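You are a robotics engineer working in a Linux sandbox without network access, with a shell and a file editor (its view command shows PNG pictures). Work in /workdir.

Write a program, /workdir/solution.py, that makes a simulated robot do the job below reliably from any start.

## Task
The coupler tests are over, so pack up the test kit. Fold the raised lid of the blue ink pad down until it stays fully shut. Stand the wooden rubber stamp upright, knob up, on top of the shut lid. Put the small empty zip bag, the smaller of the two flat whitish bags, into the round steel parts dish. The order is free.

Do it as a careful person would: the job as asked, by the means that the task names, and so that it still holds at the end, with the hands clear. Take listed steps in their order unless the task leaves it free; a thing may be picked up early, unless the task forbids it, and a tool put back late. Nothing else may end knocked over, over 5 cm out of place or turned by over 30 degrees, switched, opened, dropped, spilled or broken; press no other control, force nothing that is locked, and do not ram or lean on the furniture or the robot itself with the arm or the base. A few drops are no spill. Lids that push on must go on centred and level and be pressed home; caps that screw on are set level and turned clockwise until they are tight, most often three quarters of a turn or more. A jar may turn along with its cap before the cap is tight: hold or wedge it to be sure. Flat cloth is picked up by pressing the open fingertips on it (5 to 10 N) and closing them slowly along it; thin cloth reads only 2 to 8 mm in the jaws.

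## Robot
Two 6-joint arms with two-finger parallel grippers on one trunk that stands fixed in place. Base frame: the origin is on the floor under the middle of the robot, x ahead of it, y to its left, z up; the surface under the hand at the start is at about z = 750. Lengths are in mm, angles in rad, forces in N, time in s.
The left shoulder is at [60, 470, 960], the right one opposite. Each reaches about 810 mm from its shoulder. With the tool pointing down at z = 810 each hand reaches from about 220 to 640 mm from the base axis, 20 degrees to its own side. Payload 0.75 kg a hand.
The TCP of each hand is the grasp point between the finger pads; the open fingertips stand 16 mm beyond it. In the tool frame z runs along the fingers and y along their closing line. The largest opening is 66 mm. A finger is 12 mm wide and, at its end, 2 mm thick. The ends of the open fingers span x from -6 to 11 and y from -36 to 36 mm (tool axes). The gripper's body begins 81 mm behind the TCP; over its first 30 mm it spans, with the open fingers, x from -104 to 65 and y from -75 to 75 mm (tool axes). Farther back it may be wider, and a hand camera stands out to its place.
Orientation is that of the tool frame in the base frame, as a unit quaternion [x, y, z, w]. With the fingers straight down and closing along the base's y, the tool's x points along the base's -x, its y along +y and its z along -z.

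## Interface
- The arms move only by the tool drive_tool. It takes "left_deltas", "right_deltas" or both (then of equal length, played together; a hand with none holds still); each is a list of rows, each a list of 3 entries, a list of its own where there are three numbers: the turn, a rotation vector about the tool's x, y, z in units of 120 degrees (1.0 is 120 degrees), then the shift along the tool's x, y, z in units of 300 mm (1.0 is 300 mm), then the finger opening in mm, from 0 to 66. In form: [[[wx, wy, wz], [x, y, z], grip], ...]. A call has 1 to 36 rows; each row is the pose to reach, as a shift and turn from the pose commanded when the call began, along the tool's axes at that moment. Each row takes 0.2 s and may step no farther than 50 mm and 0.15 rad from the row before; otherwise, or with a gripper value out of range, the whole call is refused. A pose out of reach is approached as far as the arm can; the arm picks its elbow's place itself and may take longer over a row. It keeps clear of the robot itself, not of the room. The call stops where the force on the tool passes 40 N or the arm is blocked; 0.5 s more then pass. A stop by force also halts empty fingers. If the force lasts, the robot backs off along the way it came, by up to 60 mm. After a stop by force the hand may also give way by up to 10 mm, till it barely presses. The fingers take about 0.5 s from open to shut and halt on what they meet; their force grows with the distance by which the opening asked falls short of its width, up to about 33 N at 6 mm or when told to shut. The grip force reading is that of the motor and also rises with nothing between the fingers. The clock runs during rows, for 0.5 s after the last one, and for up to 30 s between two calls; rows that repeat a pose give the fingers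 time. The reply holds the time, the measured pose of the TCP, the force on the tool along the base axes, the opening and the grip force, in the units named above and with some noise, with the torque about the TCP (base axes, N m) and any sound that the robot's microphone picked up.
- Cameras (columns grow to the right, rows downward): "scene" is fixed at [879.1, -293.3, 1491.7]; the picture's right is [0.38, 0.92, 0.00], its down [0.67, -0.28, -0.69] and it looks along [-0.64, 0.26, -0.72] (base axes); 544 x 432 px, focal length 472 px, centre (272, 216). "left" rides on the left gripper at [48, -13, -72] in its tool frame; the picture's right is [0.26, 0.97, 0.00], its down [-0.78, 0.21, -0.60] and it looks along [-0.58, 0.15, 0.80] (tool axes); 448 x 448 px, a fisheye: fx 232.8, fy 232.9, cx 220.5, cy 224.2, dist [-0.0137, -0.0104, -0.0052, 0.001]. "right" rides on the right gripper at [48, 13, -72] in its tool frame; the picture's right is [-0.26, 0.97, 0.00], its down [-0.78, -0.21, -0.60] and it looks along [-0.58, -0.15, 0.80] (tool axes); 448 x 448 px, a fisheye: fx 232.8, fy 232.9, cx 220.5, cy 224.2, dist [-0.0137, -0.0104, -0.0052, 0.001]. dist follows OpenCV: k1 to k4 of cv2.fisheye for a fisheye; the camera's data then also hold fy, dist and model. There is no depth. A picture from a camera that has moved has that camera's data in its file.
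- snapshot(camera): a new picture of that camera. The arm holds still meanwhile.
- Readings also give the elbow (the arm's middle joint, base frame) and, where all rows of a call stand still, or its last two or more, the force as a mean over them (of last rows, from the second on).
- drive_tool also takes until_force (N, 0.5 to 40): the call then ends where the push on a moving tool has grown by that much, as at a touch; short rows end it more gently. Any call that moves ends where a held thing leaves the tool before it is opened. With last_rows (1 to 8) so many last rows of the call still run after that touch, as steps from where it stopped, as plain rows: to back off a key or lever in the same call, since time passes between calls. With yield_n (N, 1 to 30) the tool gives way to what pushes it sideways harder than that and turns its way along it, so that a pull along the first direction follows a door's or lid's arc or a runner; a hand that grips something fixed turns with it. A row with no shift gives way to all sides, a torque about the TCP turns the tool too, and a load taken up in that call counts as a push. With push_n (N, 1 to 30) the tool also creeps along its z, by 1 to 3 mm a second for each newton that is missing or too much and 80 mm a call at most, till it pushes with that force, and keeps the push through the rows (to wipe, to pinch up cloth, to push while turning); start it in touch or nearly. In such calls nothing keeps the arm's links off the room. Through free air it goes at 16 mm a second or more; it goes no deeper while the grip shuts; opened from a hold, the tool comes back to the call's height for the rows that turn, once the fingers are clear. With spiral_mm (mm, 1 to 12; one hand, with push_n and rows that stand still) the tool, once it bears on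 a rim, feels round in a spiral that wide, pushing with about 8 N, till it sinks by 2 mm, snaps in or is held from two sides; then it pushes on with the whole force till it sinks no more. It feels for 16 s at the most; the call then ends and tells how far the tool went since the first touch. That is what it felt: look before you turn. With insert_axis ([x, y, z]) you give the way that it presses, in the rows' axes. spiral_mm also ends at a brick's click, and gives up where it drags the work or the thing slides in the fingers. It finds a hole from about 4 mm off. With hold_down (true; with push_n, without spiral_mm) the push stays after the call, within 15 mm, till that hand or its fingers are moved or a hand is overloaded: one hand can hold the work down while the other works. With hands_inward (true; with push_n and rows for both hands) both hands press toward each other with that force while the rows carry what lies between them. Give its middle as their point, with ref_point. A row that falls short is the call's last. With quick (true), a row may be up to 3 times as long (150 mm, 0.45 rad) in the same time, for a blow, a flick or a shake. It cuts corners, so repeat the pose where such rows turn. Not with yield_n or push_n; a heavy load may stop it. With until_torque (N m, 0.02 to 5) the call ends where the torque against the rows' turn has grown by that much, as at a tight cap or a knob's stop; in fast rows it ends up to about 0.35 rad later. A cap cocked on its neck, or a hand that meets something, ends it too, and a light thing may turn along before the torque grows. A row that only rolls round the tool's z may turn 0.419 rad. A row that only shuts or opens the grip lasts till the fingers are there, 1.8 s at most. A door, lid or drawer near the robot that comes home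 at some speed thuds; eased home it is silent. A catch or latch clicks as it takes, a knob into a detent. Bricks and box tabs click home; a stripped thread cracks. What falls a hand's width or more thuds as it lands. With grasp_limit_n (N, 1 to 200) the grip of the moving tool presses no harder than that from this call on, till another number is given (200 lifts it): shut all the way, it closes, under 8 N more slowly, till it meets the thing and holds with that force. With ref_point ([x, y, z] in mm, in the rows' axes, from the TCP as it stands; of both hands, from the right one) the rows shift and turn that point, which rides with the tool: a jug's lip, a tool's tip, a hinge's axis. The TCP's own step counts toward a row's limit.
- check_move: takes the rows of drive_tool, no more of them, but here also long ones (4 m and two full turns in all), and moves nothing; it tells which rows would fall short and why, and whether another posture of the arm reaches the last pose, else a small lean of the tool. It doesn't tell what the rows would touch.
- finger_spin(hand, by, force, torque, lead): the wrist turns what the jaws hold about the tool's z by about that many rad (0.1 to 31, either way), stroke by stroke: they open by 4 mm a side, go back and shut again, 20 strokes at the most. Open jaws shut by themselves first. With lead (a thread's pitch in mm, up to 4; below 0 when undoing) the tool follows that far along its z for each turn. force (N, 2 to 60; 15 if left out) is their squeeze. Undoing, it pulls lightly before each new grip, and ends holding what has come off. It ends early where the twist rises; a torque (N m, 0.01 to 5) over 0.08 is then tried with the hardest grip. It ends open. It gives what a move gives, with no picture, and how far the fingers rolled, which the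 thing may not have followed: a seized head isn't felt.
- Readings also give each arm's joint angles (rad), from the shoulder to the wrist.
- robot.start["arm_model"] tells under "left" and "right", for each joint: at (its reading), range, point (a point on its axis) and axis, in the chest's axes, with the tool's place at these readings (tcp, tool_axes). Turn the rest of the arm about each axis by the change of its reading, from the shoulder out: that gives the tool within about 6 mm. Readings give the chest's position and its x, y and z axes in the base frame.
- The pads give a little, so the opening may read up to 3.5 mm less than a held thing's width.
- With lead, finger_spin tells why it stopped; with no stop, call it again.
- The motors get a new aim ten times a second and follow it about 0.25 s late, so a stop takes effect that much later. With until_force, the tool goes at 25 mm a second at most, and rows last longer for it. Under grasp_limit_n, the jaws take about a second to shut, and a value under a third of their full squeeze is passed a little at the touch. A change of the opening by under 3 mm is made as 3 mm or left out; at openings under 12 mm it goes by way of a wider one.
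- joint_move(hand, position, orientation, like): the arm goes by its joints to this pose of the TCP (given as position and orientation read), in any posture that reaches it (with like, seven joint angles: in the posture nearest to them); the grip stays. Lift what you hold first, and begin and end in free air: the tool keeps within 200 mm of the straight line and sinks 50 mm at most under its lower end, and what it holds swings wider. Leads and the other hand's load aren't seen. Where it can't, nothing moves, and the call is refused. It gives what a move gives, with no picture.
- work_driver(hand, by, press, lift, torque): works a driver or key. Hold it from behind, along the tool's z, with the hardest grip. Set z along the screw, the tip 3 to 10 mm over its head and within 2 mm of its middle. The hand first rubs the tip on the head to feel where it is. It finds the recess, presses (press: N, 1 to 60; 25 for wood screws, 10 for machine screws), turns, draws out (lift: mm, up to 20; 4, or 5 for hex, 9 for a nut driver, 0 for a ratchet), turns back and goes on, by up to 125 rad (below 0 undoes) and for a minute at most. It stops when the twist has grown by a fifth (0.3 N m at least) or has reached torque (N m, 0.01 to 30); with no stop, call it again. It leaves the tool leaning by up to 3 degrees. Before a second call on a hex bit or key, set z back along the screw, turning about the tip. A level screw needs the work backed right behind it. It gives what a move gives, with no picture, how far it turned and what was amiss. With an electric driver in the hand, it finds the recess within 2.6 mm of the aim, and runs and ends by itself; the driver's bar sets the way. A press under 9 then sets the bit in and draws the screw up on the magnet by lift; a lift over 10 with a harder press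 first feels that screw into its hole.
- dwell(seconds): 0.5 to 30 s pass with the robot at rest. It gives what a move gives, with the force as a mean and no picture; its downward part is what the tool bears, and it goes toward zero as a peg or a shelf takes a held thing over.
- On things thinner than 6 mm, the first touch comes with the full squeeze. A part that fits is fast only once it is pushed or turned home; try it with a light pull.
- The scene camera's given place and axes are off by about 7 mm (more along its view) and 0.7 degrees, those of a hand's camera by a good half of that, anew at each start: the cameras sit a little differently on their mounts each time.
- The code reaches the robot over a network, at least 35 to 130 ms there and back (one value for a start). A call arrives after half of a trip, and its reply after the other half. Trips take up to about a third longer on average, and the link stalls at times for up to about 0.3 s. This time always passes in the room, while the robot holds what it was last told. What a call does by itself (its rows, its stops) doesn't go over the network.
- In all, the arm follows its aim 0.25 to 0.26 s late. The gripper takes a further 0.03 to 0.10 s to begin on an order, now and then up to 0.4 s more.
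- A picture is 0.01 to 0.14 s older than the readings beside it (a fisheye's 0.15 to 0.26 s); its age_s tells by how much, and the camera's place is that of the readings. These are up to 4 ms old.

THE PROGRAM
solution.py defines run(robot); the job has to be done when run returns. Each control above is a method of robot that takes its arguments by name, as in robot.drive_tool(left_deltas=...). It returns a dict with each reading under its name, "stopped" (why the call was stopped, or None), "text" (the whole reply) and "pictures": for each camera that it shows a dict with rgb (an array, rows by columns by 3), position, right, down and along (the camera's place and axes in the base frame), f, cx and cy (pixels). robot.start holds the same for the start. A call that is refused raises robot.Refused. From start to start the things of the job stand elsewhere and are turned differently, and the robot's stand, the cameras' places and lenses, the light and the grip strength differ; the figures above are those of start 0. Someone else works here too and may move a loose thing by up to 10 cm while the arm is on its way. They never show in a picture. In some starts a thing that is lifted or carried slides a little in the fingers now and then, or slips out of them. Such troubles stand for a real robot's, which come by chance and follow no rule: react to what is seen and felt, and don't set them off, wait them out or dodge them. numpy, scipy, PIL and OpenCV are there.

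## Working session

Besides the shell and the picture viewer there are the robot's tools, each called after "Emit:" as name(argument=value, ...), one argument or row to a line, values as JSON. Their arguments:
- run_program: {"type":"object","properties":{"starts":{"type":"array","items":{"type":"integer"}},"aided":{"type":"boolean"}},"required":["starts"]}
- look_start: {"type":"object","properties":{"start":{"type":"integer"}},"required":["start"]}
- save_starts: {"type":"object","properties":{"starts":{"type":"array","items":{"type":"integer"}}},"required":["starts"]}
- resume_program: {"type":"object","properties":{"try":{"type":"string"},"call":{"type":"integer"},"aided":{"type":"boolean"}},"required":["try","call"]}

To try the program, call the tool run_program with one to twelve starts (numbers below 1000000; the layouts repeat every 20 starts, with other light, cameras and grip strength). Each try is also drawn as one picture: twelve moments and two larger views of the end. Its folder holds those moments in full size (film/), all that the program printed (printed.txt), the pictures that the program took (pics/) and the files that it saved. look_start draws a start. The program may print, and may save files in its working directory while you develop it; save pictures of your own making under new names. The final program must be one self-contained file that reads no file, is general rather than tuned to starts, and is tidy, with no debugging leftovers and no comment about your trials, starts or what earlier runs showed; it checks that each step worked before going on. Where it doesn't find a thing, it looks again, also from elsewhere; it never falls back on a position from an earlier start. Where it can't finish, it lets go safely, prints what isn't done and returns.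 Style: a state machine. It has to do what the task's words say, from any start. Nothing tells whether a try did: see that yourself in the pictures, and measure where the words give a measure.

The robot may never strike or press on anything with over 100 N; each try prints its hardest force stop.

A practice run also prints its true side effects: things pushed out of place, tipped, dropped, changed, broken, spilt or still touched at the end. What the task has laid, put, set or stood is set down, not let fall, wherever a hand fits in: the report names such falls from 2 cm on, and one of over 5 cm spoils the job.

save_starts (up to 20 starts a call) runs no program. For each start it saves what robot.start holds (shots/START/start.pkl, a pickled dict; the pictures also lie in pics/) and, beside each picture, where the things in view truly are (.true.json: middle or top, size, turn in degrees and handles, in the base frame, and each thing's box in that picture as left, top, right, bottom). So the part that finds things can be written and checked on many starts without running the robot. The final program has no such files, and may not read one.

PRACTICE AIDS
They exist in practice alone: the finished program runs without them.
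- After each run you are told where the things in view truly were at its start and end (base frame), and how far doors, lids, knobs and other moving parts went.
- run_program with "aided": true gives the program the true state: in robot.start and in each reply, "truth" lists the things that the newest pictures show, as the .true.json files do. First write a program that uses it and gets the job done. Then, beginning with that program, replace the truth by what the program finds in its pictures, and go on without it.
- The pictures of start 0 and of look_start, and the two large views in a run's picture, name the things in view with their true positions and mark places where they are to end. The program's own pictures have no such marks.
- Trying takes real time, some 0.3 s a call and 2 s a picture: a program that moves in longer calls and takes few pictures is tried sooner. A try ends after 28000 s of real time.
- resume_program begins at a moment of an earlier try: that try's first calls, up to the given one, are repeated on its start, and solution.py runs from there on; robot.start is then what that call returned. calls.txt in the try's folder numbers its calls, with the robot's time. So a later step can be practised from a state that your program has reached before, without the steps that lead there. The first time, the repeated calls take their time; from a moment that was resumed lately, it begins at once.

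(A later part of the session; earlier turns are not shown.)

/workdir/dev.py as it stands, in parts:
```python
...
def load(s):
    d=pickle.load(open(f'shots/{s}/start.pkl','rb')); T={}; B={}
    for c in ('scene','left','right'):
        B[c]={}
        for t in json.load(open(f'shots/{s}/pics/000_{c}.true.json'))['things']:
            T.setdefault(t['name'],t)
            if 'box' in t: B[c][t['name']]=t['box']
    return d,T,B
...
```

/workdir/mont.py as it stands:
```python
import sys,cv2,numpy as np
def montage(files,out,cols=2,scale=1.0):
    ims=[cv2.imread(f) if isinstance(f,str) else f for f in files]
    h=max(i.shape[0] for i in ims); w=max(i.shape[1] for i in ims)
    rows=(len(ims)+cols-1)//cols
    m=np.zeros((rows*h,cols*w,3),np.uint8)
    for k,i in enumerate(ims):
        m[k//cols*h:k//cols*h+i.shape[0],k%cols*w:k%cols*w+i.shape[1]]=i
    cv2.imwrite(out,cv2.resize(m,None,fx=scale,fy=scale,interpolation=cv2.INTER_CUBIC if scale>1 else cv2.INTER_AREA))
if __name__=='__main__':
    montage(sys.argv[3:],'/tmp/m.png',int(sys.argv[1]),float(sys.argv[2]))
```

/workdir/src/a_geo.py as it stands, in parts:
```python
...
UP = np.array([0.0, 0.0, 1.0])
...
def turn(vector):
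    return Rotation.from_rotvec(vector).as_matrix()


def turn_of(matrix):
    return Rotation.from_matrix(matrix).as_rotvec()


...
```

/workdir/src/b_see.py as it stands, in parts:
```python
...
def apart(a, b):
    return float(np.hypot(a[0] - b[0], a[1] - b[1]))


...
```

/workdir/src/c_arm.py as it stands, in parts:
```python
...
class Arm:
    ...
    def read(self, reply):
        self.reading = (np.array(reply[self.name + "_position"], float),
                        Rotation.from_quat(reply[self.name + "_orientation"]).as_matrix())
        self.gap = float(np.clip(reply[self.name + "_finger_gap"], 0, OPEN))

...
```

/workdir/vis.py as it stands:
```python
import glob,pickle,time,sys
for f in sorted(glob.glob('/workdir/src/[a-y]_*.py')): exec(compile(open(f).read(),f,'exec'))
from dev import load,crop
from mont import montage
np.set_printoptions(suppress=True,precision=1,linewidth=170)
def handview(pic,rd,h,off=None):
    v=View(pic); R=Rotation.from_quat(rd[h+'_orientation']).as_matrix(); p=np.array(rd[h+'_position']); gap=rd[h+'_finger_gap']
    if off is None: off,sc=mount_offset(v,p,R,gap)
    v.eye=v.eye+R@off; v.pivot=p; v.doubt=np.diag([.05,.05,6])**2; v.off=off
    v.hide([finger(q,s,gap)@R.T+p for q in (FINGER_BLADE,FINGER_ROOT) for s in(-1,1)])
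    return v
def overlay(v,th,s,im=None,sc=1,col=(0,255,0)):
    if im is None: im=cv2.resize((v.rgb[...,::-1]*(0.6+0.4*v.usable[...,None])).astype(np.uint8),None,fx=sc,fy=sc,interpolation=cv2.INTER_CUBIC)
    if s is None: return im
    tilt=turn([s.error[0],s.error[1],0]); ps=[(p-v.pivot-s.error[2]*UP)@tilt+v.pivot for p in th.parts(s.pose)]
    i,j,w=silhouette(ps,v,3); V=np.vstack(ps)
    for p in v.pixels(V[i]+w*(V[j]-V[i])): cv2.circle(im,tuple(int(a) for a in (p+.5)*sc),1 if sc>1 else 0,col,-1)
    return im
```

```bash
cd /workdir && cat > t15.py <<'E'
exec(open('vis.py').read())
for s in range(20):
    d,T,B=load(s); p=T['ink pad']; st=T['rubber stamp']; di=T['steel parts dish']; b=T['zip bag']
    R=turn(np.radians(p['yaw'])*UP)
    loc=(np.array(st['centre'])-p['centre'])@R
    print(s,'pad',p['centre'][:2],p['yaw'],'stamp',st['centre'][:2],st['yaw'],'loc',loc[:2],'dish',di['centre'][:2],'bag',b['centre'][:2],'st-dish',int(apart(st['centre'],di['centre'])), 'cam',np.array(d['pictures']['scene']['position']).round())
print(json.dumps(d['arm_model']['right'],default=str)) if 0 else None
print(d['arm_model']['right'])
print([k for k in d]); print({k:v for k,v in d['pictures']['right'].items() if k!='rgb'})
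E
sed -i '1i import json' t15.py; python3 t15.py
```

```text
0 pad [281.0, 193.0] -82.0 stamp [278.0, -85.0] -59.0 loc [274.9 -41.7] dish [267.0, -262.0] bag [613.0, -102.0] st-dish 177 cam [ 879. -293. 1492.]
1 pad [286.0, 10.0] -176.0 stamp [382.0, -148.0] 171.0 loc [-84.7 164.3] dish [401.0, -377.0] bag [663.0, -152.0] st-dish 229 cam [ 985. -389. 1464.]
2 pad [258.0, 169.0] -112.0 stamp [304.0, -24.0] 71.0 loc [161.7 114.9] dish [322.0, -215.0] bag [613.0, -102.0] st-dish 191 cam [ 531. -692. 1301.]
3 pad [341.0, 54.0] -6.0 stamp [379.0, -139.0] 62.0 loc [  58. -188.] dish [313.0, -397.0] bag [663.0, -152.0] st-dish 266 cam [ 704. -661. 1529.]
4 pad [410.0, 98.0] -114.0 stamp [301.0, -40.0] 118.0 loc [170.4 -43.4] dish [401.0, -304.0] bag [663.0, -152.0] st-dish 282 cam [1021. -441. 1787.]
5 pad [277.0, 73.0] -171.0 stamp [332.0, -5.0] 164.0 loc [-42.1  85.6] dish [336.0, -299.0] bag [663.0, -152.0] st-dish 294 cam [-102.  450. 1349.]
6 pad [356.0, 66.0] 66.0 stamp [395.0, -157.0] -90.0 loc [-187.9 -126.3] dish [290.0, -342.0] bag [613.0, -152.0] st-dish 212 cam [ 452.  482. 1484.]
7 pad [336.0, 136.0] -146.0 stamp [267.0, -60.0] -166.0 loc [166.8 123.9] dish [322.0, -231.0] bag [613.0, -102.0] st-dish 179 cam [ 858. -415. 1357.]
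8 pad [295.0, 181.0] 42.0 stamp [309.0, -108.0] -66.0 loc [-183.  -224.1] dish [299.0, -399.0] bag [613.0, -152.0] st-dish 291 cam [-196.  410. 1482.]
9 pad [247.0, -112.0] -170.0 stamp [334.0, -5.0] -75.0 loc [-104.3  -90.3] dish [271.0, -295.0] bag [613.0, -202.0] st-dish 296 cam [ 743. -644. 1357.]
10 pad [350.0, 109.0] -141.0 stamp [403.0, -176.0] 167.0 loc [138.2 254.8] dish [299.0, -397.0] bag [613.0, -202.0] st-dish 244 cam [ 865. -836. 1721.]
11 pad [344.0, 93.0] 6.0 stamp [327.0, -197.0] -109.0 loc [ -47.2 -286.6] dish [345.0, -467.0] bag [663.0, -252.0] st-dish 270 cam [ 950. -710. 1380.]
12 pad [269.0, 56.0] -78.0 stamp [399.0, -16.0] 45.0 loc [ 97.5 112.2] dish [340.0, -270.0] bag [613.0, -102.0] st-dish 260 cam [ 929. -169. 1442.]
13 pad [294.0, 109.0] -27.0 stamp [397.0, -80.0] 149.0 loc [ 177.6 -121.6] dish [369.0, -242.0] bag [663.0, -152.0] st-dish 164 cam [ 831.  -86. 1594.]
14 pad [289.0, 73.0] 160.0 stamp [377.0, -58.0] -30.0 loc [-127.5   93. ] dish [285.0, -202.0] bag [613.0, -102.0] st-dish 170 cam [ -28.  337. 1519.]
15 pad [273.0, 84.0] 177.0 stamp [262.0, -6.0] 88.0 loc [ 6.3 90.5] dish [272.0, -278.0] bag [563.0, -152.0] st-dish 272 cam [ 766. -512. 1417.]
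16 pad [360.0, 101.0] -158.0 stamp [358.0, -90.0] -101.0 loc [ 73.4 176.3] dish [305.0, -301.0] bag [663.0, -152.0] st-dish 217 cam [ 712. -430. 1571.]
17 pad [434.0, 52.0] 94.0 stamp [433.0, -118.0] -68.0 loc [-169.5   12.9] dish [311.0, -325.0] bag [663.0, -152.0] st-dish 240 cam [ 790.  152. 1523.]
18 pad [274.0, 111.0] -30.0 stamp [289.0, -55.0] -60.0 loc [  96.  -136.3] dish [283.0, -328.0] bag [613.0, -102.0] st-dish 273 cam [ 925. -441. 1395.]
19 pad [407.0, 56.0] 139.0 stamp [329.0, -206.0] -61.0 loc [-113.   248.9] dish [295.0, -406.0] bag [663.0, -252.0] st-dish 202 cam [-215. -458. 1412.]
{'at': [0.41556, 0.17383, 0.0, 1.60326, -0.00262, 1.37567, 0.41172], 'range': [[-3.05433, 3.05433], [-1.81514, 1.22173], [0.0, 0.0], [0.03491, 3.10669], [-3.05433, 3.05433], [-1.8326, 2.19911], [-3.05433, 3.05433]], 'point': [[60.0, -470.0, -48.1], [60.0, -470.0, 0.0], [60.0, -470.0, 0.0], [161.1, -425.4, 285.2], [340.2, -346.4, 244.2], [429.8, -306.8, 223.8], [428.8, -307.6, 119.0]], 'axis': [[0.0, 0.0, 1.0], [-0.4037, 0.9149, 0.0], [0.0, 0.0, 0.0], [-0.4037, 0.9149, 0.0], [0.8955, 0.3951, -0.2048], [-0.4041, 0.9147, -0.0025], [-0.0092, -0.0068, -0.9999]], 'slides': [False, False, False, False, False, False, False], 'tcp': [428.0, -308.2, 24.0], 'tool_axes': [[-1.0, -0.0034, 0.0084], [-0.0035, 1.0, -0.0068], [-0.0084, -0.0068, -0.9999]]}
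['stopped', 'text', 'time_s', 'left_position', 'left_orientation', 'left_ft_force', 'left_moment', 'left_finger_gap', 'left_gripper_force', 'left_joint angles', 'left_elbow', 'right_position', 'right_orientation', 'right_ft_force', 'right_moment', 'right_finger_gap', 'right_gripper_force', 'right_joint angles', 'right_elbow', 'chest position', 'chest axes', 'pictures', 'arm_model']
{'position': array([ 380.3, -295.5, 1056.5]), 'right': array([ 0.3,  1. , -0. ]), 'down': array([ 0.8, -0.2,  0.6]), 'along': array([ 0.6, -0.2, -0.8]), 'f': 232.8, 'cx': 220.5, 'cy': 224.2, 'fy': 232.9, 'dist': array([-0., -0., -0.,  0.]), 'model': 'fisheye', 'age_s': 0.202}
```

```bash
cd /workdir && cat > t16.py <<'E'
exec(open('vis.py').read())
for run in ['009_start2','009_start13']:
    L=pickle.load(open(f'runs/{run}/log.pkl','rb')); rd=L[0][2]
    p=np.array(rd['right_position']); R=Rotation.from_quat(rd['right_orientation']).as_matrix()
    for n,kw,r in L[1:36]:
        if n!='drive_tool': continue
        w,s,g=kw['right_deltas'][-1]; p=p+R@np.array(s)*300; R=R@turn(np.array(w)*np.radians(120))
        Q=Rotation.from_quat(r['right_orientation']).as_matrix()
        print(np.array(r['right_position']),p-r['right_position'],'rotlag(tool axes)',np.degrees(turn_of(Q.T@R)),g,r['stopped'])
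print(L[5][2]['text'])
E
python3 t16.py
```

```text
[ 567.7 -128.9  889.9] [ 3.1 -1.2  0.8] rotlag(tool axes) [ 0.2 -0.3 -0.1] 40.0 None
[ 595.6 -110.9  817.7] [ 2.3 -1.2 -0. ] rotlag(tool axes) [ 0.1 -0.2 -0.1] 40.0 None
[614.5 -98.3 787.2] [ 2.6 -3.7 -1.3] rotlag(tool axes) [ 0.4 -0.1 -0.1] 40.0 None
[ 616.  -100.7  787. ] [ 1.4 -3.8 -2.3] rotlag(tool axes) [ 0.4 -0.1 -0.1] 40.0 None
[ 614.7 -101.5  782.6] [ 1.5 -3.1  1.1] rotlag(tool axes) [ 0.3 -0.4 -0.1] 40.0 None
[ 614.5 -101.7  782.4] [ 1.8 -2.2  4.7] rotlag(tool axes) [ 0.4 -0.5 -0.1] 40.0 None
[ 614.9 -101.6  783.4] [ 1.7 -1.4 -0.7] rotlag(tool axes) [ 0.3 -0.4 -0.2] 40.0 None
[ 615.6 -101.6  777.8] [ 0.9 -0.5 -0.6] rotlag(tool axes) [ 0.3 -0.5 -0.2] 40.0 None
[ 616.2 -101.   775.6] [ 0.3 -1.1 -1.4] rotlag(tool axes) [ 0.2 -0.2 -0.2] 40.0 None
[ 616.5 -100.5  775. ] [ 0.  -1.6 -3.8] rotlag(tool axes) [ 0.2 -0.2 -0.2] 40.0 None
[617.4 -99.9 774.8] [-0.9 -2.2 -6.6] rotlag(tool axes) [ 0.3  0.1 -0.2] 40.0 None
[617.9 -99.7 774.6] [-1.4 -2.4 -9.4] rotlag(tool axes) [ 0.3  0.4 -0.2] 40.0 None
[618.4 -99.4 774.3] [ -1.9  -2.7 -12.1] rotlag(tool axes) [ 0.3  0.5 -0.2] 40.0 None
[619.2 -98.8 774.3] [ -2.7  -3.3 -15.1] rotlag(tool axes) [ 0.3  0.7 -0.3] 40.0 None
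[619.6 -98.6 774.2] [ -3.1  -3.5 -18. ] rotlag(tool axes) [ 0.3  0.8 -0.3] 40.0 None
[621.2 -99.1 773.8] [ -4.7  -3.  -17.6] rotlag(tool axes) [ 0.1  1.4 -0.4] 30.0 None
[ 622.2 -100.1  773.6] [ -5.7  -2.  -17.4] rotlag(tool axes) [ 0.   1.4 -0.2] 20.0 None
[ 622.8 -101.1  773.2] [ -6.3  -1.  -17. ] rotlag(tool axes) [-0.   1.4 -0.4] 12.0 None
[ 622.8 -101.   773. ] [ -6.3  -1.1 -16.8] rotlag(tool axes) [ 0.3  1.5 -0.3] 0.0 None
[ 605.9 -106.5  808.3] [ 2.1  1.2 22. ] rotlag(tool axes) [ 0.5 -2.  -0.4] 0.0 None
[ 420.2 -327.4  811.5] [-0.2 -2.6  8.5] rotlag(tool axes) [ 0.9 -0.9 -0.1] 0.0 None
[ 419.8 -328.2  811.2] [ 0.2 -1.8  8.8] rotlag(tool axes) [ 0.9 -1.  -0.2] 40.0 None
[ 417.5 -328.8  909.1] [ 2.5 -1.2 10.9] rotlag(tool axes) [ 1.  -1.5  0.2] 40.0 None
[ 559.4 -119.6  889.1] [ 1.1  0.5 -1.9] rotlag(tool axes) [ 0.5 -0.2 -0.6] 40.0 None
[ 603.7 -182.2  886.2] [ 2.  -0.  -1.5] rotlag(tool axes) [ 0.4 -0.3 -0.1] 40.0 None
[ 640.4 -162.9  817.6] [ 0.7 -0.7 -2.2] rotlag(tool axes) [ 0.3 -0.4 -0.1] 40.0 None
[ 663.3 -150.6  785.9] [ 0.6 -2.  -2. ] rotlag(tool axes) [ 0.3  0.  -0.1] 40.0 None
[ 662.6 -151.2  777.5] [ 1.2 -2.6 -1.4] rotlag(tool axes) [ 0.4 -0.3 -0.1] 40.0 None
[ 663.5 -151.2  776.9] [ 0.3 -2.6 -3.8] rotlag(tool axes) [ 0.3  0.  -0.1] 40.0 None
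[ 663.4 -151.   773.7] [ 0.4 -2.8 -3.6] rotlag(tool axes) [ 0.3  0.  -0.1] 40.0 None
[ 663.3 -151.4  770.6] [ 0.5 -2.4 -3.5] rotlag(tool axes) [ 0.3  0.  -0.1] 40.0 None
[ 663.3 -151.   768.4] [ 0.5 -2.8 -4.3] rotlag(tool axes) [ 0.3  0.  -0.1] 40.0 None
[ 664.2 -151.   768.2] [-0.4 -2.8 -7.1] rotlag(tool axes) [ 0.4  0.3 -0.1] 40.0 None
[ 664.9 -150.4  768. ] [-1.1 -3.4 -9.9] rotlag(tool axes) [ 0.3  0.5 -0.1] 40.0 None
[ 665.8 -150.1  768. ] [ -2.   -3.7 -12.9] rotlag(tool axes) [ 0.3  0.9 -0.1] 40.0 None
[ 667.1 -150.4  767.9] [ -3.3  -3.4 -12.8] rotlag(tool axes) [ 0.3  0.9 -0.1] 30.0 None
[ 667.4 -149.9  768. ] [ -3.6  -3.9 -12.9] rotlag(tool axes) [ 0.4  0.9 -0.2] 20.0 None
[ 668.  -150.7  768. ] [ -4.2  -3.1 -12.9] rotlag(tool axes) [ 0.3  1.2 -0.3] 12.0 None
[ 668.1 -150.7  767.9] [ -4.3  -3.1 -12.8] rotlag(tool axes) [ 0.4  1.1 -0.2] 0.0 None
[ 651.5 -157.1  805.2] [ 2.9  0.5 24.2] rotlag(tool axes) [ 0.4 -1.9 -0.2] 0.0 None
[ 430.3 -101.2  804.1] [-0.3  1.2 15.9] rotlag(tool axes) [-0.1 -1.2 -0.2] 0.0 None
[ 430.4 -101.4  804.3] [-0.4  1.4 15.7] rotlag(tool axes) [-0.1 -1.2 -0.2] 40.0 None
[ 428.8 -101.8  900.5] [ 1.2  1.8 19.5] rotlag(tool axes) [ 0.  -2.1 -0.1] 40.0 None
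[ 436.4 -106.5  890.8] [-1.2 -1.4  5.2] rotlag(tool axes) [ 0.2 -0.7  0.2] 40.0 None
[ 437.5 -106.3  823.2] [-2.3 -1.6 -7.2] rotlag(tool axes) [ 0.3  0.6 -0.1] 40.0 None
[ 444.  -106.8  792.7] [-11.   -2.6 -19.9] rotlag(tool axes) [ 0.1  2.3 -0.3] 40.0 None
[ 432.8 -109.1  770.8] [ -8.6  -1.4 -10.7] rotlag(tool axes) [-0.2  1.3 -0.4] 40.0 None
time_s: 6.8
left_position: [332.0, 123.8, 1049.5]
left_orientation: [0.001, 1.0, 0.005, -0.003]
left_ft_force: [0.5, -0.1, 0.9]
left_moment: [0.13, 0.14, -0.01]
left_finger_gap: 66.0
left_gripper_force: 0.0
left_joint angles: [0.906, 0.291, 0.0, 1.216, -0.002, 1.646, 0.902]
left_elbow: [147.9, 356.9, 1230.2]
right_position: [663.3, -150.6, 785.9]
right_orientation: [-0.232, 0.938, 0.065, 0.251]
right_ft_force: [-29.4, -15.1, 3.1]
right_moment: [0.19, -0.32, 0.01]
right_finger_gap: 40.0
right_gripper_force: 0.1
right_joint angles: [0.485, 1.103, 0.0, 0.749, 0.01, 0.766, -0.009]
right_elbow: [320.9, -333.0, 1042.1]
right joints allow a turn about the tool's z of: [2.967, -2.967]
chest position: [0.1, -0.2, 960.1]
chest axes: [[1.0, 0.0, 0.0], [0.0, 1.0, 0.0], [0.0, 0.0, 1.0]]
```

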